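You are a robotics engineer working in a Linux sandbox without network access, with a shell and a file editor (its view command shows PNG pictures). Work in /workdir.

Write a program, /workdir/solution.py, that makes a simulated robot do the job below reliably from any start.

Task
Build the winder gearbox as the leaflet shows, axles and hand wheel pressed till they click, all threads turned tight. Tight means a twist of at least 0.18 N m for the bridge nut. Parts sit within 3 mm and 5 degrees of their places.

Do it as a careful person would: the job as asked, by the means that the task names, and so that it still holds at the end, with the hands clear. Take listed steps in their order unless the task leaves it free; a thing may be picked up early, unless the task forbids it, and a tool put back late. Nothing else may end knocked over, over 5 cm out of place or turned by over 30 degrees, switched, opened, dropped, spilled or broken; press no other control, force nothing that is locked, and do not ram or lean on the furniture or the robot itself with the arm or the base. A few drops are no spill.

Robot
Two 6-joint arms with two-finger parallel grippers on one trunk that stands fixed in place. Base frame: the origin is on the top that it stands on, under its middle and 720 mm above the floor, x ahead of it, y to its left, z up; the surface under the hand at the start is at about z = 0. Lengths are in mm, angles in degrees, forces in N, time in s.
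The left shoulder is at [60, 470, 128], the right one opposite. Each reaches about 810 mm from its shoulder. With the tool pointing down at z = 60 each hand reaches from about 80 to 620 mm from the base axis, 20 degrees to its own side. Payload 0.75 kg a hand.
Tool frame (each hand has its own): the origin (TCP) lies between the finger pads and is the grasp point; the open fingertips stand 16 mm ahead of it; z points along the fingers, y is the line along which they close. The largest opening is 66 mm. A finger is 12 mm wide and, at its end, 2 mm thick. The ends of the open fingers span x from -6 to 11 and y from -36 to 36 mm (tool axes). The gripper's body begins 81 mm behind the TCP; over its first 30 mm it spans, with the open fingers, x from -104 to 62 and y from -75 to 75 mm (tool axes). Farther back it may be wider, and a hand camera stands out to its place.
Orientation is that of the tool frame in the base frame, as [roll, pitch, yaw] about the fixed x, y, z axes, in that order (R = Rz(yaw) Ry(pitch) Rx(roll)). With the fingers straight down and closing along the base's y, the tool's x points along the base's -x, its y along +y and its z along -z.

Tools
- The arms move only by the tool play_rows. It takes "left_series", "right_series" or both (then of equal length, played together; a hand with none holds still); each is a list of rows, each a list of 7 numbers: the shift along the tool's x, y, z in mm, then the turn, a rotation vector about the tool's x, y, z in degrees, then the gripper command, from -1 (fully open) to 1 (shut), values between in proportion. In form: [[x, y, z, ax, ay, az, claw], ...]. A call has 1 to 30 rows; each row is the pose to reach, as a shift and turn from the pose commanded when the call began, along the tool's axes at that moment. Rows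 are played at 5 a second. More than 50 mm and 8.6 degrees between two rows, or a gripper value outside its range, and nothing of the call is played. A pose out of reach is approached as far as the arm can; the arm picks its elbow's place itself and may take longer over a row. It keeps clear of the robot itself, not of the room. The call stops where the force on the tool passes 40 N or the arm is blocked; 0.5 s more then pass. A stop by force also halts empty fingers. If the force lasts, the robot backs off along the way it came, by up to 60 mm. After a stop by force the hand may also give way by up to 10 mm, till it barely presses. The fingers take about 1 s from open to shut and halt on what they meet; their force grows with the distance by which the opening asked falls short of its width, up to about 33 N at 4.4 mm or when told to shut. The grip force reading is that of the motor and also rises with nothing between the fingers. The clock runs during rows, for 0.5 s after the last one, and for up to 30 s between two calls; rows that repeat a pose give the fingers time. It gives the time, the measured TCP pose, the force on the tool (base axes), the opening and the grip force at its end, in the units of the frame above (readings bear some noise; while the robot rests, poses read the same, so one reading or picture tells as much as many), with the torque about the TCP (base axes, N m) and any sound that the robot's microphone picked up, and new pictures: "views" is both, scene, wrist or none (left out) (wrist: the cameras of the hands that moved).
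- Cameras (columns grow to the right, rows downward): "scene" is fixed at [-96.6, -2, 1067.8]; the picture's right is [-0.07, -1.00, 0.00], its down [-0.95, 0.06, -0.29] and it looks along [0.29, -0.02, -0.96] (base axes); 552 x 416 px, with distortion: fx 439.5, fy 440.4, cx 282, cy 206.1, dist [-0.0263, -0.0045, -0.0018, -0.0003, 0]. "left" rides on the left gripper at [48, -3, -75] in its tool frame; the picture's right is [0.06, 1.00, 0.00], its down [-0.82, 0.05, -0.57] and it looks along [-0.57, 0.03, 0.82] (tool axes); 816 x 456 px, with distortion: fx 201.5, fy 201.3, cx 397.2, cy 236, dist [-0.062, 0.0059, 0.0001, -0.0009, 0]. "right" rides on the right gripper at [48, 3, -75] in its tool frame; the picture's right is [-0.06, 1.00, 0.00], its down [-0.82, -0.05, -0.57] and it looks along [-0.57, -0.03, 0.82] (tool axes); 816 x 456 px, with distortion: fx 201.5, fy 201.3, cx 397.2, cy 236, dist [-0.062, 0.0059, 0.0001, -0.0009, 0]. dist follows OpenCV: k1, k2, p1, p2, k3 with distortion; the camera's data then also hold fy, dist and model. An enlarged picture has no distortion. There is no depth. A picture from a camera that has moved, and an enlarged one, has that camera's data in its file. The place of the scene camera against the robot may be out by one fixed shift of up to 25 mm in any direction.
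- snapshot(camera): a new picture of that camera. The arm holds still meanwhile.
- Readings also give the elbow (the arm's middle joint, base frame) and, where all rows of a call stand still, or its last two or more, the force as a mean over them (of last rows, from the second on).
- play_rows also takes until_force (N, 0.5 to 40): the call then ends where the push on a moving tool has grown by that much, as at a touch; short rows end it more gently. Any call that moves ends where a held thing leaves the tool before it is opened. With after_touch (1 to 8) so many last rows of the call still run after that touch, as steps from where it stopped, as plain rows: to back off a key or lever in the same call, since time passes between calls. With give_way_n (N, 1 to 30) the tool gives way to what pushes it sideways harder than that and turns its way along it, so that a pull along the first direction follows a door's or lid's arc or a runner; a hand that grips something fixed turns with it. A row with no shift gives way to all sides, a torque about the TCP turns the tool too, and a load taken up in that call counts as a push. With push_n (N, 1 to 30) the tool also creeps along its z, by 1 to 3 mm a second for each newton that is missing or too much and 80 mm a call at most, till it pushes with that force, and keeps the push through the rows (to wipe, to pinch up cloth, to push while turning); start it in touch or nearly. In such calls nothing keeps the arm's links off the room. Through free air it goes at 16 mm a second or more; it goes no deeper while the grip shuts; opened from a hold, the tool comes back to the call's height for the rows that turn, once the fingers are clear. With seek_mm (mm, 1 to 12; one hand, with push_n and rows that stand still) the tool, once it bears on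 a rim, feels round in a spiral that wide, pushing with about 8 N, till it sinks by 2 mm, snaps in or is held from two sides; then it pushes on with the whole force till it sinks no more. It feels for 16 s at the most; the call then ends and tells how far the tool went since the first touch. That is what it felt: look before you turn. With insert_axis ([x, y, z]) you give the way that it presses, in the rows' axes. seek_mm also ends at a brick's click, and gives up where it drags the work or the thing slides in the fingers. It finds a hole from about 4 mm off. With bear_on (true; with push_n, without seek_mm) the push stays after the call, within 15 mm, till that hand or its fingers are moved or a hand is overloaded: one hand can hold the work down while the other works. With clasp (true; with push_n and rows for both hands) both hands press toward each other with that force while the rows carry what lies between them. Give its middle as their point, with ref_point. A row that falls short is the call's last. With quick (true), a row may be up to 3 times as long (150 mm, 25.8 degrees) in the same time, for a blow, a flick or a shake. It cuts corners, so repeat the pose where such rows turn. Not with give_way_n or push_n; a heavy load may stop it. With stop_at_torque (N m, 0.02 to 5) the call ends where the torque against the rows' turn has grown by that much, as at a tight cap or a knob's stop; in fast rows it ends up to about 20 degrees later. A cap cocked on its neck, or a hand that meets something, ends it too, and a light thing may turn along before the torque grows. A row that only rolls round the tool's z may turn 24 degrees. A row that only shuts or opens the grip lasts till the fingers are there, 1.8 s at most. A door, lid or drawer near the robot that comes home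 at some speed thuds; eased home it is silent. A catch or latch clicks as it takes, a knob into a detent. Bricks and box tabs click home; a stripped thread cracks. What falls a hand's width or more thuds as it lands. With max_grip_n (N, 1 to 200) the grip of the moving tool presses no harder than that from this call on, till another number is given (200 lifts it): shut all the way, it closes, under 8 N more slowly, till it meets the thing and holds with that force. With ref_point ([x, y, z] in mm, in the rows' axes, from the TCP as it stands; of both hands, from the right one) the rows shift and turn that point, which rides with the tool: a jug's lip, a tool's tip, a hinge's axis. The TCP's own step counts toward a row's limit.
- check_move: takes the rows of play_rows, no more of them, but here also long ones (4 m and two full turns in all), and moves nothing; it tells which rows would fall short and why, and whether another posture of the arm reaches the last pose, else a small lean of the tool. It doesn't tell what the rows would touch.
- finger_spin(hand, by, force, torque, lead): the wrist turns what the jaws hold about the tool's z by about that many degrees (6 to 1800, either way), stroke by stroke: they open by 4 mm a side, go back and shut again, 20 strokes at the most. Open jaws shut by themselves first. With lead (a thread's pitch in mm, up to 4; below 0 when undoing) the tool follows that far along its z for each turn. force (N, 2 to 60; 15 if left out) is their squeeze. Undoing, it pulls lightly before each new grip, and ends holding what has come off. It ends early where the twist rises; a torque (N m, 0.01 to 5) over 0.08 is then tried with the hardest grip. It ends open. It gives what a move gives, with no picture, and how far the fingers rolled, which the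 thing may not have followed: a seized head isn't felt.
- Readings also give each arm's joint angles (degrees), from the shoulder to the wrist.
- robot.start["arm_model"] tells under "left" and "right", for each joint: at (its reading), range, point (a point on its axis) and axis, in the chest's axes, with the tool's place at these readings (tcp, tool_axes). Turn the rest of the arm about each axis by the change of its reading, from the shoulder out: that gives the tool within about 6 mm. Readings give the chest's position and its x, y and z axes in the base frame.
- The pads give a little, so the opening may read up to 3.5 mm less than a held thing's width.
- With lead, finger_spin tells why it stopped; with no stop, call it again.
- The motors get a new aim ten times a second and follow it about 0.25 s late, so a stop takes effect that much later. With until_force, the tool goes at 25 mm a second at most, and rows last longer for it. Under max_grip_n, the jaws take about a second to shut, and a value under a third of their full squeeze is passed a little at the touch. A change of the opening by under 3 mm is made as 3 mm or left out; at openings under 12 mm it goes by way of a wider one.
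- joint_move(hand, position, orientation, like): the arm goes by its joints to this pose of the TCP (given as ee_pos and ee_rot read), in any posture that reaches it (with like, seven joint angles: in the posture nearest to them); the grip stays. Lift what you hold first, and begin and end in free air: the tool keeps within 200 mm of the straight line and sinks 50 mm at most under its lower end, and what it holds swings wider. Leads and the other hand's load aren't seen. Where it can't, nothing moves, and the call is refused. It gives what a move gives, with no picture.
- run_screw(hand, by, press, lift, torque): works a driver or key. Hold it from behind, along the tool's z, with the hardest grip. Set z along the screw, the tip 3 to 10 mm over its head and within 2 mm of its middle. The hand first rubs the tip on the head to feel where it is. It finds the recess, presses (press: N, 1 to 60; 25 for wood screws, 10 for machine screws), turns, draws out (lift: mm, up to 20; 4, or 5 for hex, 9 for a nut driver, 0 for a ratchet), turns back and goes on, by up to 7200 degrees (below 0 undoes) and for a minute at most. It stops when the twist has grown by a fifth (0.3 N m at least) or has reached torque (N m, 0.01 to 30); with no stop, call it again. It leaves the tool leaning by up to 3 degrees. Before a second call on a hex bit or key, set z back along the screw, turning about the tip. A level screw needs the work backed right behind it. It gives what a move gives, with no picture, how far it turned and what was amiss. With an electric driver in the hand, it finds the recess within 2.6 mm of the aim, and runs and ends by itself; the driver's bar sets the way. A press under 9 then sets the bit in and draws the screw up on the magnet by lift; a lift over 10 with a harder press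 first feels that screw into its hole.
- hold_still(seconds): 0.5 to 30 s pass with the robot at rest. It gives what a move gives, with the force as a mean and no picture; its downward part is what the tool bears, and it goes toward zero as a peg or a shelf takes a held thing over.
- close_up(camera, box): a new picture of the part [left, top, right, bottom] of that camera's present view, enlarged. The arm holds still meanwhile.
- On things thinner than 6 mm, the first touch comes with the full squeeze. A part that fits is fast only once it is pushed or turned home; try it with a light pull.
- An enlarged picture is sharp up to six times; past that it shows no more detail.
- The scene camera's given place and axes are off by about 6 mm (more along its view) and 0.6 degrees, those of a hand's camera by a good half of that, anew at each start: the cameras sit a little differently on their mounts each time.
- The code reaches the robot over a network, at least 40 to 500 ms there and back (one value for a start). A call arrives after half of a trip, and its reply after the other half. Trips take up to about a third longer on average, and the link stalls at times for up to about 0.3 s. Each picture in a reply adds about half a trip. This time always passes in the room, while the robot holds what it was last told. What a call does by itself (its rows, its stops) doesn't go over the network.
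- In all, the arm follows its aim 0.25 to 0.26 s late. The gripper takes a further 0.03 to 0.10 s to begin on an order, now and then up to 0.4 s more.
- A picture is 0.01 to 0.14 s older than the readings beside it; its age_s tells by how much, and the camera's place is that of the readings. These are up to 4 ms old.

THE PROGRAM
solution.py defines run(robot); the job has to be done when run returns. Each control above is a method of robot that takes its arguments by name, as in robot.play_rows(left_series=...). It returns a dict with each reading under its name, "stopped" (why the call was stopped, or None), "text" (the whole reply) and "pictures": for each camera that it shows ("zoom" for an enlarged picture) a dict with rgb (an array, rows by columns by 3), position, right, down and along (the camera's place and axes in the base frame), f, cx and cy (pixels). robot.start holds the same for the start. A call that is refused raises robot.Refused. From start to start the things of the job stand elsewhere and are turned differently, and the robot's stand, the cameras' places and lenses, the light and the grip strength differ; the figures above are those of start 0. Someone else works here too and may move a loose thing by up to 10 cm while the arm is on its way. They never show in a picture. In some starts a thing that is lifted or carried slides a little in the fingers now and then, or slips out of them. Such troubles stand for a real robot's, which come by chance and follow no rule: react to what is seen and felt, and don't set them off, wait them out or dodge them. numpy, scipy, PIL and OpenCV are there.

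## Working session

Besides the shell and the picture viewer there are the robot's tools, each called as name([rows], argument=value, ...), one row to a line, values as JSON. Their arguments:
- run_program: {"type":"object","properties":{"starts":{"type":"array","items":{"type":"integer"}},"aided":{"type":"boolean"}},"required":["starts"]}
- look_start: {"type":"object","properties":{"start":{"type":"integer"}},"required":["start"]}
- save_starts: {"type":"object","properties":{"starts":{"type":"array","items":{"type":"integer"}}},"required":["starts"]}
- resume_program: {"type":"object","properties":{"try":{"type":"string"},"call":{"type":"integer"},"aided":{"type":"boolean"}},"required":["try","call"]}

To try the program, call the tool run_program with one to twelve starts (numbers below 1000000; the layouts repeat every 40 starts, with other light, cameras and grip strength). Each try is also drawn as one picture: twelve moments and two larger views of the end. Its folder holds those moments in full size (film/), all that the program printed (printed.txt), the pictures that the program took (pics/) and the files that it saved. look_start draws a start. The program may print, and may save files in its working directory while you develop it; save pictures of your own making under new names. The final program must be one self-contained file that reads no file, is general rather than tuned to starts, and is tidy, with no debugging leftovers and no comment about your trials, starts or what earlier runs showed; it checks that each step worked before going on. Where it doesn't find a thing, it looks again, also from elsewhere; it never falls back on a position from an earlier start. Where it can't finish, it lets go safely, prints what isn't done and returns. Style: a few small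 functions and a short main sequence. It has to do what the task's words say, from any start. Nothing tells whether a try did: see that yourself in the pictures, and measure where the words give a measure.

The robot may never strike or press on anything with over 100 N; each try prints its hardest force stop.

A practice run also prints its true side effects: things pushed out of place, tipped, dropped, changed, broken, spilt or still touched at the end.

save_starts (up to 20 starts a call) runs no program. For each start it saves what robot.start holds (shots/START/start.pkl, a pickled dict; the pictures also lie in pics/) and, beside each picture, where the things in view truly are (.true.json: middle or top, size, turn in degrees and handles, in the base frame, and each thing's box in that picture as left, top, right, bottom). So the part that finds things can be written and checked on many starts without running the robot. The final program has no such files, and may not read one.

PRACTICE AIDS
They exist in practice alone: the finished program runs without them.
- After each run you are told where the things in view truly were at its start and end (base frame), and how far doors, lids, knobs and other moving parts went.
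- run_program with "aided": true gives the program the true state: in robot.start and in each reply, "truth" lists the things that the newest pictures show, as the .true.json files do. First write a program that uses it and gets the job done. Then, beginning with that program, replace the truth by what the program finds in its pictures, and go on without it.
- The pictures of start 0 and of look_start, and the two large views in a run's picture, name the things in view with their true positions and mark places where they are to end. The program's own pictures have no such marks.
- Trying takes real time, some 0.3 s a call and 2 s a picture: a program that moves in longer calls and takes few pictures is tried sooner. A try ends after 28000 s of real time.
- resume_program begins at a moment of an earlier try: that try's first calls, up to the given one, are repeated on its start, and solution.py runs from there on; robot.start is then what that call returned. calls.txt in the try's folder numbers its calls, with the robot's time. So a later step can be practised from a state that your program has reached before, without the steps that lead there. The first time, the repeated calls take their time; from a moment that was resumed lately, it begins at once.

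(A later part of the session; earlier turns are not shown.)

```bash
cd /workdir; cat src/d_arm.py src/e_cal.py
```

```text
# ---------------------------------------------------------------- one arm


class Trouble(Exception):
    """A step went wrong."""


class Arm:
    """Moves in true poses: `fault` holds the offsets of its joints and of its hand."""

    def __init__(self, robot, side, readings):
        self.robot, self.side, self.readings = robot, side, readings
        self.name = "left" if side > 0 else "right"
        self.fault, self.mount = np.zeros(12), MOUNT[side]
        self.astray, self.fingers_seen = True, False
        self.opening, self.command, self.lag, self.clicks = 66.0, None, np.zeros(3), 0

    def call(self, control, **arguments):
        reply = getattr(self.robot, control)(**arguments)
        self.readings.update(reply)
        heard = " ".join(line for line in reply["text"].split("\n") if line.startswith("heard"))
        self.clicks += heard.count("snap") - heard.count("pop")
        return reply

    def reading(self, key):
        return self.readings[f"{self.name}_{key}"]

    @property
    def q(self):
        turn = Rotation.from_euler("xyz", self.reading("ee_rot"), degrees=True).as_rotvec(degrees=True)
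        return joints_for(pose(self.reading("ee_pos"), turn), self.side)

    @property
    def T(self):
        return self.tool(self.q, self.fault)

    @property
    def width(self):
        return self.reading("gripper_width")

    def tool(self, q, fault):
        return tool_at(q + fault[:6], self.side) @ twist(fault[6:])

    def aim(self, T):
        q = joints_for(T @ inv(twist(self.fault[6:])), self.side) - self.fault[:6]
        return q + sag(q)

    def jump(self, q):
        """Goes to these joint aims by the robot's own planner, which also makes the command known."""
        T = tool_at(q, self.side)
        self.call("joint_move", hand=self.name, position=T[:3, 3].tolist(), like=self.reading("joint angles"),
                  orientation=Rotation.from_matrix(T[:3, :3]).as_euler("xyz", degrees=True).tolist())
        self.command, self.astray = q, False

    def play(self, keys, **options):
        """Plays joint aims, one a row, with more rows between those that lie too far apart."""
        aims = []
        for a, b in zip([self.command, *keys], keys):
            step = untwist(inv(tool_at(a, self.side)) @ tool_at(b, self.side))
            rows = max(norm(step[:3]) / 45, norm(step[3:]) / 8) if any(a[:5] != b[:5]) else 0
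            aims += list(np.linspace(a, b, int(rows) + 2)[1:])
        for first in range(0, len(aims), 30):
            origin, batch = inv(tool_at(self.command, self.side)), aims[first:first + 30]
            rows = [[*untwist(origin @ tool_at(q, self.side)).tolist(), 1 - self.opening / 33] for q in batch]
            reply = self.call("play_rows", **{self.name + "_series": rows}, views="none", **options)
            self.command = batch[-1]
            if reply["stopped"] or "out of reach" in reply["text"]:
                self.command, self.astray = self.q + (0 if reply["stopped"] else sag(self.q)), True
                raise Trouble(reply["stopped"] or f"the {self.name} arm does not reach")

    def travel(self, T, rest=2):
        """Goes through free air, swinging round the shoulder, the wrist the way its joints allow."""
        if self.astray:
            self.jump(self.q + sag(self.q))
        start, end, axis = self.command, self.aim(T), SHOULDER * [1, self.side, 0]
        a, b = (tool_at(q, self.side)[:3, 3] - axis for q in (start, end))
        ends = np.array([(np.radians(heading(p)), norm(p[:2]), p[2]) for p in (a, b)])
        turn = abs(end - start)
        count = int(max(norm(np.diff(ends, axis=0) * (ends[:, 1].max(), 1, 1)) / 35, turn.max() / 5,
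                        turn[[0, 3, 5]].sum() / 7)) + 1
        aims = []
        for share in np.arange(1, count + 1) / count:
            angle, radius, z = ends[0] + (ends[1] - ends[0]) * share
            step = tool_at(start + (end - start) * share, self.side)
            step[:3, 3] = axis + (min(radius * np.cos(angle), max(a[0], b[0], 220)), radius * np.sin(angle), z)
            aims.append(joints_for(step, self.side))
        self.play(aims + [end] * rest)

    def glide(self, T, step=10, rest=2, **options):
        """Goes in a straight line from where the tool is, leading each joint by its friction."""
        origin = self.T
        way = untwist(inv(origin) @ T)
        count = int(max(norm(way[:3]) / step, norm(way[3:]) / 5)) + 1
        aims = np.array([self.aim(origin @ twist(way * i / count)) for i in range(count + 1)])
        aims = list(aims[1:] + FRICTION * np.clip((aims[1:] - aims[0]) / 0.15, -1, 1))
        self.play(aims + aims[-1:] * rest, **options)

    def lower(self, T, step=5, rest=1):
        """Glides down through free air and learns how far the fingertips trail; returns how far off they are."""
        self.glide(pose(-self.lag) @ T, step, rest)
        off = carry(self.T, TIP) - carry(T, TIP)
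        self.lag = np.clip(self.lag + off * (0.5, 0.5, 0.7), (-2, -2, -5), (2, 2, 5))
        return off

    def rise(self, z, rest=0):
        """Lifts the fingertips straight up to this height."""
        self.glide(pose(UP * max(15, z - carry(self.T, TIP)[2])) @ self.T, 15, rest)

    def push(self, force, point):
        """Bears down on a point harder by this force, each joint led by just what it yields."""
        lead = yielding(self.q + self.fault[:6], self.side, -UP * force, point)
        self.play([self.command + lead * share for share in (0.5, 1, 1, 1)])

    def click(self, point, relief):
        """Bears down ever harder till it clicks, then takes that load off, and `relief` more, the way it came."""
        clicks, load = self.clicks, 0
        while self.clicks <= clicks and load < 48 and self.reading("ft_force")[2] < 33:
            self.push(4, point)
            load += 4
        P('click', self.clicks - clicks, load, self.reading('ft_force'), carry(self.T, TIP) - point)
        self.push(-load - relief, point)

    def roll(self, angle, step, **options):
        """Turns the last joint alone to this angle; returns whether no torque stopped it."""
        angles = np.linspace(self.command[5], angle, int(abs(angle - self.command[5]) / step) + 2)[1:]
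        try:
            self.play([np.r_[self.command[:5], a] for a in angles], **options)
        except Trouble as stop:
            if "torque" not in str(stop):
                raise
            return False
        return True

    def grip(self, opening, **options):
        rows = 2 + int(abs(self.width - opening) / 12)
        self.opening = opening
        self.play([self.command] * rows, **options)

    def look(self, points=None):
        """An enlarged picture that takes in these points, or all that lies below the hand."""
        T, size = self.T @ self.mount, np.array([816, 456])
        uv = np.array([(198, 5), (596, 223)])
        if points is not None:
            p = carry(inv(T), points)
            xy = np.clip(p[:, :2] / np.maximum(p[:, 2:], 1), -2, 2)
            uv = xy * (1 + BARREL * np.minimum((xy ** 2).sum(1, keepdims=True), 3)) * FOCAL + CENTRE
        half = size / 2 * np.clip(((np.ptp(uv, axis=0) + 10) / size).max(), 1 / 6, 0.8)
        middle = np.clip((uv.min(0) + uv.max(0)) / 2, half, size - half)
        box = [int(round(edge)) for edge in (*(middle - half), *(middle + half))]
        picture = self.call("close_up", camera=self.name, box=box)["pictures"]["zoom"]
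        return View(picture, T, Thing("fingers", self.T, shape=Fingers(self.width)))

    def find_fingers(self):
        """Learns how the camera sits on its mount from where it sees the fingers."""
        edges = moved(self.T, Fingers(self.width).edges(None))
        view = self.look(carry(self.T, TIP + [(x, y, 0) for x in (-25, 25) for y in (-60, 60)]))
        moves = np.array([move + UP * z for move in grid(9, 1) for z in np.arange(-15, 16, 1.5)]) @ self.T[:3, :3].T
        best = pose(moves[match(view, edges, moves, 0.7).argmax()])
        found, share = fit(view, best @ self.T @ pose(TIP), moved(best, edges), np.repeat([5, 0.2], 3), (1.5, 1, 0.7))
        if share > 0.6:
            self.mount, self.fingers_seen = pose(TIP) @ inv(found) @ self.T @ self.mount, True


FOCAL, CENTRE, BARREL = 201.5, (397.2, 236), -0.062


# ---------------------------------------------------------------- calibration

Sight = namedtuple("Sight", "arm q view points uv normal")


def adjust(arms, bed, sights):
    """Fits both arms' faults and the bed's place to what was seen of the bed."""
    doubt = np.tile([1.8] * 6 + [0.4] * 3 + [0.25] * 3, 2)

    def misfit(x):
        B, off = pose((*x[24:26], 0), (0, 0, x[26])), []
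        for s in sights:
            camera = s.arm.tool(s.q, x[:12] if s.arm is arms[0] else x[12:24]) @ s.arm.mount
            off.append(((s.view.pixels(carry(B, s.points), camera) - s.uv) * s.normal).sum(1))
        return np.r_[np.concatenate(off), 0.6 * x[:24] / doubt]

    count = sum(len(s.uv) for s in sights)
    x = np.r_[arms[0].fault, arms[1].fault, bed.T[:2, 3], heading(bed.T[:3, 0])]
    x = least_squares(misfit, x, loss=lambda z: lenient(z, count), f_scale=max(0.3, 40 / count), max_nfev=25).x
    arms[0].fault, arms[1].fault, bed.at = x[:12], x[12:24], pose((*x[24:26], 0), (0, 0, x[26]))
    for s in sights:
        s.view.fingers.at = s.arm.tool(s.q, s.arm.fault)
        s.view.T = s.view.fingers.at @ s.arm.mount


def find_rings(view):
    """The middles of the bed's teal and blue rings, or None."""
    r = norm(square(26), axis=2)
    ring = np.exp(-(r - 15.5) ** 2 / 4) - np.exp(-(r - 11) ** 2 / 4) - np.exp(-(r - 20) ** 2 / 4)
    cells, colours = view.plan(BED_TOP)
    pairs = combinations(peaks(cells, resemblance(colours @ (-1, 0.5, 0.5), ring), 6), 2)
    score, places = max((((a + b) / 2 - (norm(p - q) - 4 * PITCH) ** 2 / 1000, np.array([p, q]))
                         for (a, p), (b, q) in pairs), key=first)
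    P('rings', score)
    rims = np.log(view.sample(view.pixels(places[:, None] + circle(15.5, 0)[:, :3])))
    return places[np.argsort(np.median(rims @ (0, -1, 1), axis=1))] if score > 0.52 else None


def calibrate(bench):
    """Finds the bed, then looks at it from many postures to learn where the hands truly are."""
    bed, sights = bench.bed, []
    teal, blue = next((rings for rings in map(find_rings, bench.tour()) if rings is not None), (None, None))
    if teal is None:
        raise Trouble("the bed is not to be seen")
    bed.at = pose((teal + blue) / 2 * [1, 1, 0], (0, 0, heading(blue - teal)))
    rings = np.array([(-2 * PITCH, 0, BED_TOP), (2 * PITCH, 0, BED_TOP)])
    for arm in bench.arms:
        bench.make_way(arm)
        for back, height, roll, lean in ((70, 200, 0, 0), (40, 150, 70, 0), (40, 150, -70, 0), (160, 130, 0, 25),
                                         (0, 210, 140 * arm.side, 0)):
            away = (bed.place - SHOULDER * [1, arm.side, 0]) * [1, 1, 0]
            place = bed.place - unit(away) * max(back, norm(away) - 500) + UP * height
            place[0] = min(place[0], 330)
            arm.travel(downward(place, heading(away) + 180 + roll, lean), rest=4)
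            if not arm.fingers_seen:
                arm.find_fingers()
            view = arm.look(bed.cage(25))
            found = find_rings(view)
            if found is not None:
                scale = norm(found[0] - view.T[:3, 3]) / view.f[0]
                sights.append(Sight(arm, arm.q, view, rings.repeat(2, 0), view.pixels(found).repeat(2, 0),
                                    np.tile(np.eye(2), (2, 1)) * scale))
                adjust(bench.arms, bed, sights)
    for reach in (2.5, 1.5, 1.0, 0.7):
        for i, s in enumerate(sights):
            edges = s.view.outline([bed], bench.things)
            sights[i] = Sight(*s[:3], carry(inv(bed.T), edges[:, :3]), *trace(s.view, edges, reach))
        adjust(bench.arms, bed, sights)
    P('calibrated', len(sights), bench.arms[0].fault[:6], bench.arms[1].fault[:6], untwist(bed.T))
```

```bash
cd /workdir; cat src/f_plan.py src/g_find.py
```

```text
# ---------------------------------------------------------------- room for the hand

Grip = namedtuple("Grip", "height width")
GRIPS = {"axle": Grip(27, 6), "short spacer": Grip(4, 13), "medium spacer": Grip(10, 13),
         "long spacer": Grip(18, 13), "pillar": Grip(36, 13), "input gear": Grip(52, 14),
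         "double gear": Grip(11.5, 27), "output gear": Grip(13, 30.6), "bridge": Grip(1, 30),
         "nut": Grip(6.5, 26), "hand wheel": Grip(7, 42)}
CLEAR = 95.0  # whatever is carried this high passes over everything
HAND_BOXES = np.array([[(-35, -75, -111), (30, 75, -81)], [(-120, -25, -140), (-60, 25, -88)],
                       [(30, -25, -110), (62, 25, -68)], [(-45, -40, -240), (45, 40, -111)]], float)
HAND_CORNERS = np.array([np.where((i & 1, i & 2, i & 4), *box) for box in HAND_BOXES for i in range(8)])
TRUNK = np.vstack([circle(45, z) for z in (20, 60)] + [circle(22, z, -z / 4) for z in range(80, 400, 20)]
                  + [circle(radius, z) + np.r_[SHOULDER * [1, side, 0], 0, 0, 0] for side in (1, -1)
                     for radius, z in ((110, 10), (110, 50), (110, 88), (85, 88), (55, 130), (55, 180))])[:, :3]


def hand_at(point, yaw, lean=0):
    """The tool's pose with the fingertips at this point."""
    return downward(point, yaw, lean) @ pose(-TIP)


def strain(T, side):
    """How awkward this pose is for an arm; infinite out of reach."""
    span = norm(wrist_of(T, side))
    if span > 592:
        return np.inf
    q = joints_for(T, side)
    if abs(q[5]) > 160 or abs(q[0]) > 150 or not 15 < q[4] < 122:
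        return np.inf
    return (q[5] / 110) ** 2 + (max(0, span - 555) / 25) ** 2


def clearance(T, opening, points, backdrop):
    """How near the hand comes to these points and to the leaning backdrop on its way down to T."""
    p = carry(inv(T), points - UP * np.arange(0, 60, 12)[:, None, None])
    boxes = [np.maximum(low - p, p - high).max(-1).min() for low, high in HAND_BOXES]
    corners = carry(T, HAND_CORNERS)
    return min(Fingers(opening).gap(p).min(), *boxes, (backdrop + 0.7 * corners[:, 2] - corners[:, 0]).min())


def stance(bench, arm, foot, grip, lean, yaws, part):
    """The cost and yaw of the best way for this arm to take this grip on what stands at `foot`."""
    if norm(foot - SHOULDER * [1, arm.side, 0]) > 570 + 4 * abs(lean):
        return np.inf, 0
    points = np.vstack([TRUNK] + [carry(thing.T, thing.shape.rims[::3, :3]) for thing in bench.others(part)
                                  if norm((thing.place - foot)[:2]) > 5 and not isinstance(thing.shape, Plate)])
    points = np.vstack([points[norm((points - foot)[:, :2], axis=1) < 260], -999 * UP])
    options = [(np.inf, 0)]
    for yaw in yaws:
        low, high = (hand_at((*foot[:2], z + grip.height), yaw, lean) for z in (foot[2], CLEAR))
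        cost = max(strain(low, arm.side), strain(high, arm.side))
        if cost < min(options)[0]:
            room = clearance(low, grip.width + 12, points, bench.backdrop)
            options.append((cost + max(0, 14 - room) ** 2 / 20 + 30 * (room < 0), yaw))
    return min(options)


ALL_ROUND = range(0, 360, 15)
Move = namedtuple("Move", "cost arm lean pick_yaw place_yaw goal")


def best_move(bench, part, start, goal, leans):
    """The handiest way for one arm to bring a part from one pose to another."""
    best, ways = Move(np.inf, *[None] * 5), [(ALL_ROUND, ALL_ROUND)]
    if part.name == "bridge":
        ways = [[[heading(T[:3, 0]) + flip] for T in (start, goal)] for flip in (0, 180)]
    for lean, arm, yaws in product(leans, bench.arms, ways):
        cost, chosen = abs(lean) / 6, []
        for T, choice in zip((start, goal), yaws):
            if cost < best.cost:
                extra, yaw = stance(bench, arm, T[:3, 3], GRIPS[part.name], lean, choice, part)
                cost, chosen = cost + extra, chosen + [yaw]
        if cost < best.cost:
            best = Move(cost, arm, lean, *chosen, goal)
    return best


LEANS = 0, 8, -8, 16, -16, 24, -24


def stops(bench, part):
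    """Where a part may be set down on its way: an axle in a free hole, anything else on the bare table."""
    if part.name == "axle":
        holes = [bench.bed.T @ shift(i * PITCH, 0, AXLE_FOOT) for i in range(-2, 3)]
        return [T for T in holes if all(norm(T[:3, 3] - thing.place) > 5 for thing in bench.things)]
    spots = np.array(list(product(range(130, 320, 45), range(-300, 301, 50), [2])), float)
    room = np.min([thing.gap(spots + UP * thing.place[2]) for thing in bench.others(part)], axis=0)
    return [shift(x, y, 0) for x, y, _ in spots[room > part.shape.half[0] + 25]]


def next_move(bench, part, goal, straight):
    """The move to the goal, or to a stop on the way there if two moves are handier than one."""
    last_leans = [0] if part.name == "nut" else LEANS
    best = best_move(bench, part, part.T, goal, last_leans)
    least = best.cost - 3
    for stop in stops(bench, part) if least > 0 and not (straight and least < np.inf) else ():
        second = best_move(bench, part, stop, goal, last_leans[:2])
        if second.cost < least and norm((stop - goal)[:3, 3]) > 5:
            first = best_move(bench, part, part.T, stop, LEANS)
            if first.cost + second.cost < least:
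                best, least = first, first.cost + second.cost
    if best.cost == np.inf:
        raise Trouble(f"the {part.name} is out of reach")
    return best


# ---------------------------------------------------------------- finding things

WHITE, TEAL = (1, 1, 1), (0.35, 0.61, 0.61)
PAINTS = {"rack": (0.73, 0.6, 0.45), "bridge": (0.78, 0.2, 0.22), "double gear": (1.03, 0.54, 0.32),
          "output gear": (0.34, 0.47, 0.83), "hand wheel": TEAL, "input gear": TEAL, "pillar": (0.7, 0.57, 0.27),
          "nut": (0.25, 0.25, 0.25), "long spacer": WHITE, "medium spacer": WHITE, "short spacer": WHITE}
NOWHERE = shift(0, 0, -999)


def best_guess(bench, view, part, moves, turns=(0,), blur=0.5):
    """Which of these shifts and turns of a part, with what rides on it, the picture bears out best: (score, pose)."""
    family, options = bench.family(part), []
    screens = [thing for thing in bench.things if thing not in family and norm(thing.place - part.place) < 200]
    for turn in turns:
        guess = [Thing(thing.name, part.T @ spin(2, turn) @ inv(part.T) @ thing.T) for thing in family]
        scores = match(view, view.outline(guess, screens * (part is not bench.bed)), moves, blur)
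        options.append((scores.max(), pose(moves[scores.argmax()]) @ part.T @ spin(2, turn)))
    return max(options, key=first)


def painted(view, name, T):
    """How well the colour on top of what stands at T suits this part, up to 1."""
    colours = view.sample(view.pixels(carry(T, SHAPES[name].patch))[None])[0]
    off = np.log(np.median(np.nan_to_num(colours, nan=1), axis=0) / view.white / PAINTS[name])
    return np.exp(-off.var() / 0.2 ** 2 - off.mean() ** 2 / 1.3 ** 2)


def sightings(view, name):
    """Where something of this part's outline and colour shows in the picture, as (score, pose, view)."""
    shape, paint, found = SHAPES[name], np.log(PAINTS[name]), []
    cells, colours = view.plan(shape.face + REST_TOP * (name == "bridge"))
    field = colours @ unit(paint - paint.mean() + 0.001)
    around = square(shape.half[0] + 8)
    bore = norm(around, axis=2) < 2.9
    for yaw in range(0, 180, 20) if isinstance(shape, Plate) else [0]:
        gap = shape.gap(carry(spin(2, -yaw), around + UP * (shape.face - 0.1)))
        outside = (gap > 0) * (gap < 3 + shape.half[1] / 4) * (10 * bore + (name != "nut"))
        for score, place in peaks(cells, resemblance(field, (gap < 0) - outside), 24 if name == "nut" else 8):
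            T = pose(place - UP * shape.face, (0, 0, yaw))
            found.append((score * painted(view, name, T), T, view))
    return found


def candidates(bench, views, part):
    """Poses that the part may have, the likeliest first, with how well all the pictures bear them out."""
    plate, tried, options = isinstance(part.shape, Plate), [], []
    for score, T, view in sorted((s for view in views for s in sightings(view, part.name)), key=first, reverse=True):
        if score < 0.2 or len(tried) == (4 if plate else 16):
            break
        if all(norm(T[:3, 3] - place) > 4 + 20 * plate for place in tried) and bench.is_free(T[:3, 3]):
            tried.append(T[:3, 3])
            part.T = T
            if plate:
                part.T = best_guess(bench, view, part, grid(24, 2), np.arange(-12, 13, 3), 1.2)[1]
            part.T = best_guess(bench, view, part, grid(5, 0.8), np.add.outer(part.shape.turns, [0, 180][:1 + plate]).ravel())[1]
            scores = [best_guess(bench, view, part, grid(4, 0.8))[0] * painted(view, part.name, part.T)
                      for view in views if not view.hides(carry(part.T, part.shape.patch), []).any()]
            options.append((sum(scores) / (len(scores) + 1), part.T))
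            part.T = NOWHERE
    return sorted(options, key=first, reverse=True)


def survey(bench):
    """Finds the bed and all that stands loose on the table; what is in doubt gets a close look."""
    views, parts = list(bench.tour()), [thing for thing in bench.things if thing.name in PAINTS and thing.base is None]
    view = max(views, key=lambda view: len(view.outline([bench.bed])))
    if best_guess(bench, view, bench.bed, grid(8, 1))[0] < 0.3:
        bench.bed.T = best_guess(bench, view, bench.bed, grid(112, 4), np.arange(-45, 46, 3), 2.5)[1]
        bench.bed.T = best_guess(bench, view, bench.bed, grid(6, 0.8), np.arange(-2, 2.1, 0.5))[1]
    for part in parts:
        part.T = NOWHERE
    for name in PAINTS:
        missing = [part for part in parts if part.name == name]
        for support, T in candidates(bench, views, missing[0]) if missing else ():
            if missing and support > 0.1 and bench.is_free(T[:3, 3]):
                missing[0].T = T
                P('found', name, support, T[:3, 3], heading(T[:3, 0]))
                if support > 0.22 and "spacer" not in name or confirm(bench, missing[0]):
                    missing.pop(0)
                else:
                    missing[0].T = NOWHERE
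    bench.backdrop = max(bench.backdrop, *(part.place[0] + 38 for part in parts))


def confirm(bench, part):
    """Looks at a part from close by, where its height shows too."""
    move, foot = best_move(bench, part, part.T, part.T, LEANS), part.place[2]
    if move.cost == np.inf:
        return False
    hover(bench, move, part)
    found = locate(bench, move.arm, part, 12, 10) and abs(part.place[2] - foot) < 4.5
    P('confirm', found, part.place)
    part.T = pose(UP * (foot - part.place[2])) @ part.T
    return found


def locate(bench, arm, part, reach, height_doubt=1):
    """Looks for a part within `reach` of where it should stand; returns whether it is there."""
    view = arm.look(part.cage(reach + 3))
    guess = Thing(part.name, best_guess(bench, view, part, grid(reach, 0.8), part.shape.turns)[1])
    edges = view.outline([guess], bench.others(part))
    T, share = fit(view, guess.T, edges, np.array([3, 3, height_doubt, 0.3, 0.3, 3]), (1, 0.6, 0.4))
    if share > 0.25:
        part.T = pose(T[:3, 3], (0, 0, heading(T[:3, 0])))
    return share > 0.25


def see_bed(bench, view):
    """Finds the bed afresh in this picture."""
    bed = bench.bed
    for reach in (0, 12):
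        before, bed.T = bed.T, best_guess(bench, view, bed, grid(reach, 1))[1]
        edges = view.outline(bench.family(bed), bench.things)
        T, share = fit(view, bed.T, edges, np.array([2, 2, 0.5, 0.1, 0.1, 0.5]), (2.5, 1.5, 1, 0.6, 0.4))
        bed.T = T if share > 0.45 else before
        if share > 0.45:
            return
    raise Trouble("the bed is not where it was")


def see_held(view, arm, part):
    """Checks how the part sits in the fingers."""
    edges, options = view.outline([part]), []
    moves = np.array([(x, 0, z) for x in np.arange(-4, 4.1, 0.5) for z in np.arange(-6, 6.1, 1)]) @ arm.T[:3, :3].T
    slid = pose(moves[match(view, edges, moves, 0.4).argmax()])
    for start, doubt, favour in ((np.eye(4), (0.5, 0.5, 0.3, 0.3, 0.3, 3), 0.15), (slid, (1.5,) * 5 + (3,), 0)):
        T, share = fit(view, start @ part.T, moved(start, edges), np.array(doubt), (1, 0.6, 0.4))
        options.append((match(view, view.outline([Thing(part.name, T)]), np.zeros((1, 3)), 0.3)[0] + favour, T))
    P('held', np.array([o[0] for o in options]), untwist(inv(arm.T) @ max(options, key=first)[1] @ inv(part.at))[3:], (inv(arm.T) @ max(options, key=first)[1] - part.at)[:3, 3])
    part.T = max(options, key=first)[1]


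def see_seated(bench, arm, part, step):
    """Checks that the part just let go stands on its seat."""
    view = arm.look(part.cage(30))
    see_bed(bench, view)
    rises = np.arange(-3, step.entry - step.z + 3, 0.7)
    score, T = best_guess(bench, view, part, UP * rises[:, None], part.shape.turns, 0.4)
    rise = T[2, 3] - part.place[2]
    P('seated', score, rise)
    mark(view, view.outline([Thing(part.name, T)], bench.others(part)), 'seated')
    if score < 0.05:
        part.base, part.at = None, NOWHERE
        raise Trouble(f"the {part.name} is not on the bed")
    if rise > 3.5 and part.name != "axle":
        part.T = T
        raise Trouble(f"the {part.name} is stuck above its seat")
```

```bash
cd /workdir; cat src/h_job.py src/dev.py src/x_exp.py
```

```text
# ---------------------------------------------------------------- the bench

Step = namedtuple("Step", "name x z entry")  # a seat on the bed, and the height at which the part meets its pin
LEAFLET = [*(Step("axle", i * PITCH, AXLE_FOOT, BED_TOP) for i in range(-2, 3)),
           Step("short spacer", 0, 16, 70), Step("medium spacer", PITCH, 16, 70), Step("long spacer", 2 * PITCH, 16, 70),
           Step("input gear", -2 * PITCH, 16, 70), Step("double gear", -PITCH, 16, 70), Step("double gear", 0, 25, 70),
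           Step("double gear", PITCH, 34, 70), Step("output gear", 2 * PITCH, 43, 70),
           Step("pillar", -STUD_X, 16, 78), Step("pillar", STUD_X, 16, 78), Step("bridge", 0, 64, 78),
           Step("nut", -STUD_X, 70, 81), Step("nut", STUD_X, 70, 81), Step("hand wheel", -2 * PITCH, 75, 83)]


class Bench:
    """The two arms and all that is known to stand on the table."""

    def __init__(self, robot):
        readings, rack = dict(robot.start), Thing("rack", NOWHERE)
        self.arms = [Arm(robot, side, readings) for side in (1, -1)]
        self.bed, self.backdrop, self.tours = Thing("bed", NOWHERE), 340, 0
        self.things = [self.bed, rack, *(Thing("stud", shift(x, 0, BED_TOP), self.bed) for x in (-STUD_X, STUD_X)),
                       *(Thing("axle", shift(38 * i, 0, AXLE_FOOT), rack) for i in range(-2, 3)),
                       *(Thing(step.name, NOWHERE) for step in LEAFLET if step.name != "axle")]

    def others(self, part):
        return [thing for thing in self.things if thing is not part]

    def family(self, part):
        """The part and what rides on it, but for what may turn its teeth any way."""
        return [part] + [thing for thing in self.things if thing.base is part and len(thing.shape.turns) != 8 and thing.name != "nut"]

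    def is_free(self, place):
        return all(thing.gap(place + UP) > 5 for thing in self.things)

    def held(self, arm):
        return next((thing for thing in self.things if thing.base is arm), None)

    def open_steps(self):
        """What is left to do, in order; the farthest axle hole comes first, so that the nearer ones can pass axles on."""
        steps = [step for step in LEAFLET if all(thing.step != step for thing in self.things)]
        axles = sorted((step for step in steps if step.name == "axle"),
                       key=lambda step: -norm(carry(self.bed.T, (step.x, 0, 0)) - SHOULDER))
        return axles + steps[len(axles):]

    def unclicked(self):
        fits = [thing for thing in self.things if thing.step and thing.name in ("axle", "hand wheel")]
        return fits if sum(arm.clicks for arm in self.arms) < len(fits) else []

    def make_way(self, arm):
        """Parks the other arm."""
        for other in self.arms:
            parking = downward((250, 470 * other.side, 230), 180)
            if other is not arm and norm((other.T - parking)[:3, 3]) > 40:
                other.travel(parking, rest=0)

    def tour(self):
        """Pictures of the whole table top, taken from other places each time."""
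        aside = (0, 0, 30, -25)[self.tours % 4]
        self.tours += 1
        for arm in self.arms:
            self.make_way(arm)
            arm.opening = 0 if self.held(arm) else 66
            for x, y in ((320, 120), (125, 100), (135, 260), (320, 300), (300, 500)):
                arm.travel(downward((x, (y + aside) * arm.side, 270), 180 + aside), rest=4)
                yield arm.look()


# ---------------------------------------------------------------- handling


def holds(arm, part):
    return abs(arm.width + 1.5 - GRIPS[part.name].width) < 2.7


def approach(move, part, height):
    """The hand's pose with the fingertips so high above the part's foot."""
    yaw = move.pick_yaw
    if part.name == "bridge":
        yaw += wrap(2 * (heading(part.T[:3, 0]) - yaw)) / 2
    return hand_at(part.place + UP * height, yaw, move.lean) @ shift(TIP[0] * (part.name == "nut"), 0, 0)


def hover(bench, move, part):
    bench.make_way(move.arm)
    move.arm.opening = GRIPS[part.name].width + 12
    move.arm.travel(approach(move, part, CLEAR + 5 - part.place[2]), rest=4)


def pick(bench, move, part):
    arm, grip = move.arm, GRIPS[part.name]
    hover(bench, move, part)
    for reach, height, step in ((12, part.shape.height + 8, 20), (3, grip.height, 8)):
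        if not locate(bench, arm, part, reach):
            raise Trouble(f"the {part.name} is not where it was")
        arm.lower(approach(move, part, height), step, rest=4 if reach > 3 else 2)
    held = inv(arm.T) @ part.T
    arm.grip(0)
    P('gripped', arm.width, carry(inv(held), TIP))
    if not holds(arm, part):
        raise Trouble(f"the fingers missed the {part.name}")
    held[1, 3] -= carry(held, UP * grip.height)[1]
    part.origin, part.base, part.at, part.step = part.T, arm, held, None
    part.place_yaw, part.lean = move.place_yaw, move.lean
    arm.glide(pose(UP * 20) @ arm.T, rest=0)
    arm.glide(pose(UP * max(0, CLEAR - part.place[2])) @ arm.T, step=30, rest=0)


def let_go(arm, part, base, T):
    arm.glide(arm.T, rest=0)
    arm.grip(arm.width + 12, max_grip_n=200)
    part.base = base
    part.T = T
    arm.rise(CLEAR + 15, rest=3)


def turned_to_place(part, place):
    """The pose that the held part gets at this place when the hand turns as planned."""
    return pose(place, (0, 0, heading((downward(place, part.place_yaw, part.lean) @ part.at)[:3, 0])))


def set_down(bench, part, T):
    """Stands the held part on the table."""
    arm = part.base
    arm.travel(pose(UP * CLEAR) @ T @ inv(part.at), rest=0)
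    arm.glide(pose(UP * 18) @ T @ inv(part.at), step=25, rest=4)
    see_held(arm.look(part.cage(8)), arm, part)
    arm.lower(pose(UP * 5) @ T @ inv(part.at))
    arm.glide(pose(-UP - arm.lag) @ T @ inv(part.at), step=3)
    let_go(arm, part, None, T)


FEELERS = [(0, 0)] + [(1.7 * np.cos(a), 1.7 * np.sin(a)) for a in np.radians([0, 180, 60, 240, 120, 300])]


class Fitting:
    """A held part on its way to its seat on the bed."""

    def __init__(self, bench, part, step):
        self.bench, self.arm, self.part, self.step = bench, part.base, part, step
        self.seat = shift(step.x, 0, step.z)
        if part.name != "bridge":
            self.seat = inv(bench.bed.T) @ turned_to_place(part, carry(bench.bed.T, self.seat[:3, 3]))
            self.seat = pose(self.seat[:3, 3], (0, 0, heading(self.seat[:3, 0])))

    @property
    def height(self):
        return carry(inv(self.bench.bed.T), self.part.place)[2]

    def hand(self, z, aside=(0, 0), turn=0):
        return self.bench.bed.T @ shift(*aside, z - self.step.z) @ self.seat @ spin(2, turn) @ inv(self.part.at)

    def line_up(self):
        """Brings the part over its seat and looks at both in one picture."""
        arm, part, bed = self.arm, self.part, self.bench.bed
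        self.bench.make_way(arm)
        arm.travel(self.hand(max(CLEAR, self.step.entry + 34)), rest=0)
        arm.glide(self.hand(self.step.entry + 18), step=20, rest=4)
        if part.name in ("input gear", "hand wheel"):
            arm.grip(0, max_grip_n=3)
        if not holds(arm, part):
            raise Trouble(f"the {part.name} has slipped")
        view = arm.look(np.vstack([part.cage(6), carry(bed.T, grid(42, 84) + (self.step.x, 0, BED_TOP))]))
        see_held(view, arm, part)
        see_bed(self.bench, view)

    def enter(self):
        """Starts the part on its pin or in its hole, feeling round if it does not go at once."""
        arm, entry = self.arm, self.step.entry
        for aside in FEELERS:
            for tries_left in (2, 1, 0):
                off = arm.lower(self.hand(entry + 5, aside), rest=2)
                P('off', off)
                if norm(off[:2]) < 0.8 and abs(off[2]) < 3 or not tries_left:
                    break
                arm.glide(self.hand(entry + 18, aside), rest=1)
            arm.glide(pose(-arm.lag) @ self.hand(entry - 7, aside), step=4)
            tip('enter', self)
            if self.height < entry - 3.5:
                return
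            arm.glide(self.hand(entry + 18, aside), rest=1)
        raise Trouble(f"the {self.part.name} does not go on")

    def sink(self):
        """Lowers the part to its seat, turning a gear till its teeth mesh."""
        self.arm.glide(self.hand(self.step.z - 1), step=8)
        tip('down', self)
        for turn in (3, 6, 9, 12, 15, 9, 3, -3) if "gear" in self.part.name else ():
            if self.height > self.step.z + 4:
                self.arm.glide(self.hand(self.height - 3, turn=turn), rest=1)
                tip(turn, self)

    def release(self):
        let_go(self.arm, self.part, self.bench.bed, self.bench.bed.T @ self.seat)


def tighten(arm):
    """Runs the held nut down its stud, stroke by stroke, and turns it tight."""
    start, turned, drag = arm.T, 0, []
    for _ in range(12):
        arm.play([np.r_[arm.aim(pose(-UP * (2 + min(turned / 360, 4.5))) @ start)[:5], arm.command[5]]])
        begun = arm.q[5]
        if arm.roll(150, 10.1, stop_at_torque=0.15):
            drag.append(arm.reading("moment")[2])
        else:
            for _ in range(15):
                arm.roll(arm.command[5] + 1, 2)
                if arm.reading("moment")[2] > np.median(drag or [0.15]) + TIGHT:
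                    P('tight', turned + arm.q[5] - begun, arm.reading('moment')[2], np.array(drag), carry(inv(start), arm.T[:3, 3]))
                    return
        turned += arm.q[5] - begun
        P('turned', turned, carry(inv(start), arm.T[:3, 3]), arm.reading('ft_force'), arm.reading('moment')[2])
        arm.grip(38)
        arm.roll(-150, 22)
        arm.grip(0)
    raise Trouble("a nut does not come tight")


TIGHT = 0.27  # N m, with a margin for the reading's noise


def press(bench, part):
    """Presses on a part's top with the shut fingertips till it clicks."""
    def top(above=0):
        return carry(part.T, UP * (part.shape.height + above))

    _, yaw, arm = min(((*stance(bench, arm, top(), Grip(0, 0), 0, ALL_ROUND, part), arm) for arm in bench.arms), key=first)
    P('press', part.name, part.at[0, 3], arm.name, yaw)
    bench.make_way(arm)
    arm.opening = 0
    arm.travel(hand_at(top(35), yaw), rest=4)
    see_bed(bench, arm.look(carry(bench.bed.T, grid(42, 84) + (part.at[0, 3], 0, 40))))
    arm.lower(hand_at(top(20), yaw))
    arm.lower(hand_at(top(5), yaw), rest=2)
    arm.glide(pose(-arm.lag) @ hand_at(top(-2), yaw), step=3)
    arm.click(top(), relief=20)
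    arm.rise(CLEAR + 15)


# ---------------------------------------------------------------- the job


def fetch(bench, step):
    """Takes up a part for this step; what is out of one hand's reach is passed on by way of a stop."""
    for straight in (False, True):
        goal = bench.bed.T @ shift(step.x, 0, step.z)
        parts = [t for t in bench.things if t.name == step.name and not t.step and t.place[2] > NOWHERE[2, 3] / 2]
        if not parts:
            raise Trouble(f"the {step.name} is not to be seen")
        part = min(parts, key=lambda part: best_move(bench, part, part.T, goal, LEANS).cost)
        move = next_move(bench, part, goal, straight)
        P('move', part.name, part.place, move.cost, move.arm.name, move[2:5], move.goal is goal)
        pick(bench, move, part)
        if move.goal is goal:
            return part
        if part.name == "axle":
            fitting = Fitting(bench, part, step._replace(x=carry(inv(bench.bed.T), move.goal[:3, 3])[0]))
            fitting.line_up()
            fitting.enter()
            fitting.release()
        else:
            set_down(bench, part, turned_to_place(part, move.goal[:3, 3]))
    raise Trouble(f"the {step.name} is out of reach")


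def install(bench, step):
    part = next(filter(None, map(bench.held, bench.arms)), None) or fetch(bench, step)
    fitting = Fitting(bench, part, step)
    checkpoint(bench, 'held')
    fitting.line_up()
    fitting.enter()
    if part.name == "nut":
        tighten(fitting.arm)
    elif part.name not in ("input gear", "hand wheel"):
        fitting.sink()
    if part.name == "axle":
        fitting.arm.click(part.place, relief=0)
    fitting.release()
    see_seated(bench, fitting.arm, part, step)
    part.step, bench.last = step, step


def click_home(bench):
    """Presses axles and hand wheel, those nearest to the last work first, till every one has clicked and stayed so."""
    fitted = {thing.name: thing for thing in bench.things if thing.step}
    parts = sorted(bench.unclicked(), key=lambda part: (abs(part.step.x - bench.last.x), part.name == "axle"))
    parts = [part for part in parts if part.step != LEAFLET[0] or "input gear" not in fitted]
    nearest = [part for part in parts if part.step.x == bench.last.x]
    for part in nearest + (parts if bench.last.name != "input gear" else []):
        if bench.unclicked():
            press(bench, part)
    if bench.unclicked() and "input gear" in fitted and "bridge" not in fitted:
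        gear = fitted["input gear"]
        move = min((best_move(bench, gear, gear.T, stop, LEANS) for stop in stops(bench, gear)), key=first)
        pick(bench, move, gear)
        set_down(bench, gear, turned_to_place(gear, move.goal[:3, 3]))
        bench.last = LEAFLET[0]
    elif bench.unclicked():
        raise Trouble("an axle or the hand wheel does not click")


def clear_hands(bench):
    """Lifts both hands out of the work and notes what they have lost."""
    for arm in bench.arms:
        part = bench.held(arm)
        if part and not holds(arm, part):
            part.base, part.at, part = None, NOWHERE, None
        if not part:
            arm.grip(min(66, arm.width + 12), max_grip_n=200)
        if carry(arm.T, TIP)[2] < CLEAR + 60:
            arm.rise(CLEAR + 60)


def build(bench):
    setbacks = 0
    while bench.unclicked() or bench.open_steps():
        checkpoint(bench, 'click' if bench.unclicked() else bench.open_steps()[0])
        try:
            if bench.unclicked():
                click_home(bench)
            else:
                install(bench, bench.open_steps()[0])
        except Trouble as trouble:
            setbacks += 1
            P('TROUBLE', trouble)
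            if setbacks > LIMIT:
                raise
            clear_hands(bench)
            survey(bench)


import pickle, os, time, traceback
np.set_printoptions(suppress=True, linewidth=200, precision=2)
LOG = []; OUT = []; BASE = [0]
class Rec:
    def __init__(s, robot): s.r = robot; s.start = robot.start; s.Refused = robot.Refused; s.last = robot.start; LOG.append(('start', {}, robot.start))
    def __getattr__(s, n):
        def f(**k):
            try: r = getattr(s.r, n)(**k)
            except Exception as e: P('REFUSED', n, str(e)[:200]); raise
            LOG.append((n, k, r))
            if 'left_ee_pos' in r: s.last = r
            if r.get('stopped'): P('STOP', r['stopped'][:200])
            for l in r['text'].split('\n'):
                if l.startswith('heard'): P(l)
            return r
        return f
def N(): return len(LOG) - 1 + BASE[0]
def P(*a): OUT.append('[%d] ' % N() + ' '.join(('%.2f' % x if isinstance(x, (float, np.floating)) else str(x)) for x in a))
VIEWS = []
def save():
    for n, k, r in LOG: r.pop('pictures', None) if n != 'start' else None
    pickle.dump(LOG, open('log.pkl', 'wb')); open('out.txt', 'w').write('\n'.join(OUT) + '\n'); pickle.dump(VIEWS, open('views.pkl', 'wb'))
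def mark(v, pts, name, im=None, col=(0, 0, 255)):
    if im is None: im = (255 * ((v.rgb[..., ::-1] - 8) / 255) ** 0.7).astype(np.uint8).copy()
    for u in v.pixels(pts[:, :3]): cv2.circle(im, (int(u[0] * 8), int(u[1] * 8)), 7, col, -1, cv2.LINE_AA, 3)
    cv2.imwrite('m%03d_%s.jpg' % (N(), name), im); return im
def say(A, tag):
    r = A.robot.last; extra = [l for l in r['text'].split('\n') if not l.startswith(('left_', 'right_', 'chest', 'time', 'left joints', 'right joints', 'stops so', 'stopped'))]
    P(tag, 't', r['time'], 'at', A.T[:3, 3], 'F', A.reading('ft_force'), 'M', A.reading('moment'), 'w', A.width, '|', (r['stopped'] or '')[:110], extra or '')
def tip(tag, f):
    P(tag, untwist(inv(f.bench.bed.T @ f.seat) @ f.part.T)[:5], 'F', f.arm.reading('ft_force'), 'w', f.arm.width)
def dump(bench):
    idx = lambda b: None if b is None else ('arm', b.side) if isinstance(b, Arm) else bench.things.index(b)
    return dict(arms=[{n: np.copy(getattr(a, n)) if n in ('fault', 'mount') else getattr(a, n) for n in a.__dict__ if n not in ('robot', 'readings')} for a in bench.arms],
                things=[(t.name, t.at.copy(), idx(t.base), {k: v for k, v in ((k, tuple(v) if isinstance(v, tuple) else v) for k, v in t.__dict__.items()) if k not in ('name', 'at', 'base', 'shape')}) for t in bench.things],
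                other={k: tuple(v) if isinstance(v, tuple) else v for k, v in bench.__dict__.items() if k not in ('arms', 'bed', 'things')})
def checkpoint(bench, tag=''):
    pickle.dump(dump(bench), open('s%03d.pkl' % N(), 'wb')); P('=====', tag, 't', bench.arms[0].readings['time']); open('out.txt', 'w').write('\n'.join(OUT) + '\n')
def restore(bench, st):
    arms = bench.arms
    for a, d in zip(arms, st['arms']): a.__dict__.update(d)
    things = [Thing(n, at) for n, at, *_ in st['things']]
    for t, (_, _, b, extra) in zip(things, st['things']):
        t.base = None if b is None else things[b] if isinstance(b, int) else arms[b[1] < 0]; t.__dict__.update(extra); t.step = t.step and Step(*t.step)
    bench.bed = things[0]; bench.things = things; bench.__dict__.update(st['other']); bench.last = Step(*st['other'].get('last', LEAFLET[0])); return bench
BENCH = [None]
def begin(robot, run=None, call=0):
    rb = Rec(robot); BASE[0] = call; bench = BENCH[0] = Bench(rb)
    if run: restore(bench, pickle.load(open(f'/workdir/runs/{run}/s{call:03d}.pkl', 'rb')))
    return rb, bench.arms, bench
_fit, _look = fit, Arm.look
def fit(view, T, edges, *a):
    F, share = _fit(view, T, edges, *a); import sys; who = sys._getframe(1).f_code.co_name
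    P('  fit', who, len(edges), share, untwist(inv(T) @ F)[[0, 1, 2, 5]])
    if len(edges): mark(view, moved(F @ inv(T), edges), who)
    return F, share
def look(self, points=None):
    v = _look(self, points); import sys
    VIEWS.append(dict(n=N(), who=sys._getframe(1).f_code.co_name, side=self.side, T=v.T, tool=self.T, q=self.q, width=self.width, f=v.f, centre=v.centre, state=dump(BENCH[0]) if BENCH[0] else None, truth=LOG[-1][2].get('truth'))); return v
Arm.look = look
def guarded(f):
    def run(robot):
        try: f(robot)
        except Exception: P(traceback.format_exc()[-900:])
        finally:
            if BENCH[0]: checkpoint(BENCH[0], 'end')
            save()
    return run
LIMIT = 3
def snap(bench, arm, part, m=25, tag='done'):
    v = arm.look(part.cage(m)); mark(v, v.outline([part], bench.things), tag); return v
def truths(*names):
    for t in LOG[-1][2].get('truth') or []:
        if any(n in t['name'] for n in names): P('   truth', t['name'], t['centre'], t['size'], 'yaw', t['yaw'], 'tilt', t['tilt'], t.get('foot_top_z'))
```

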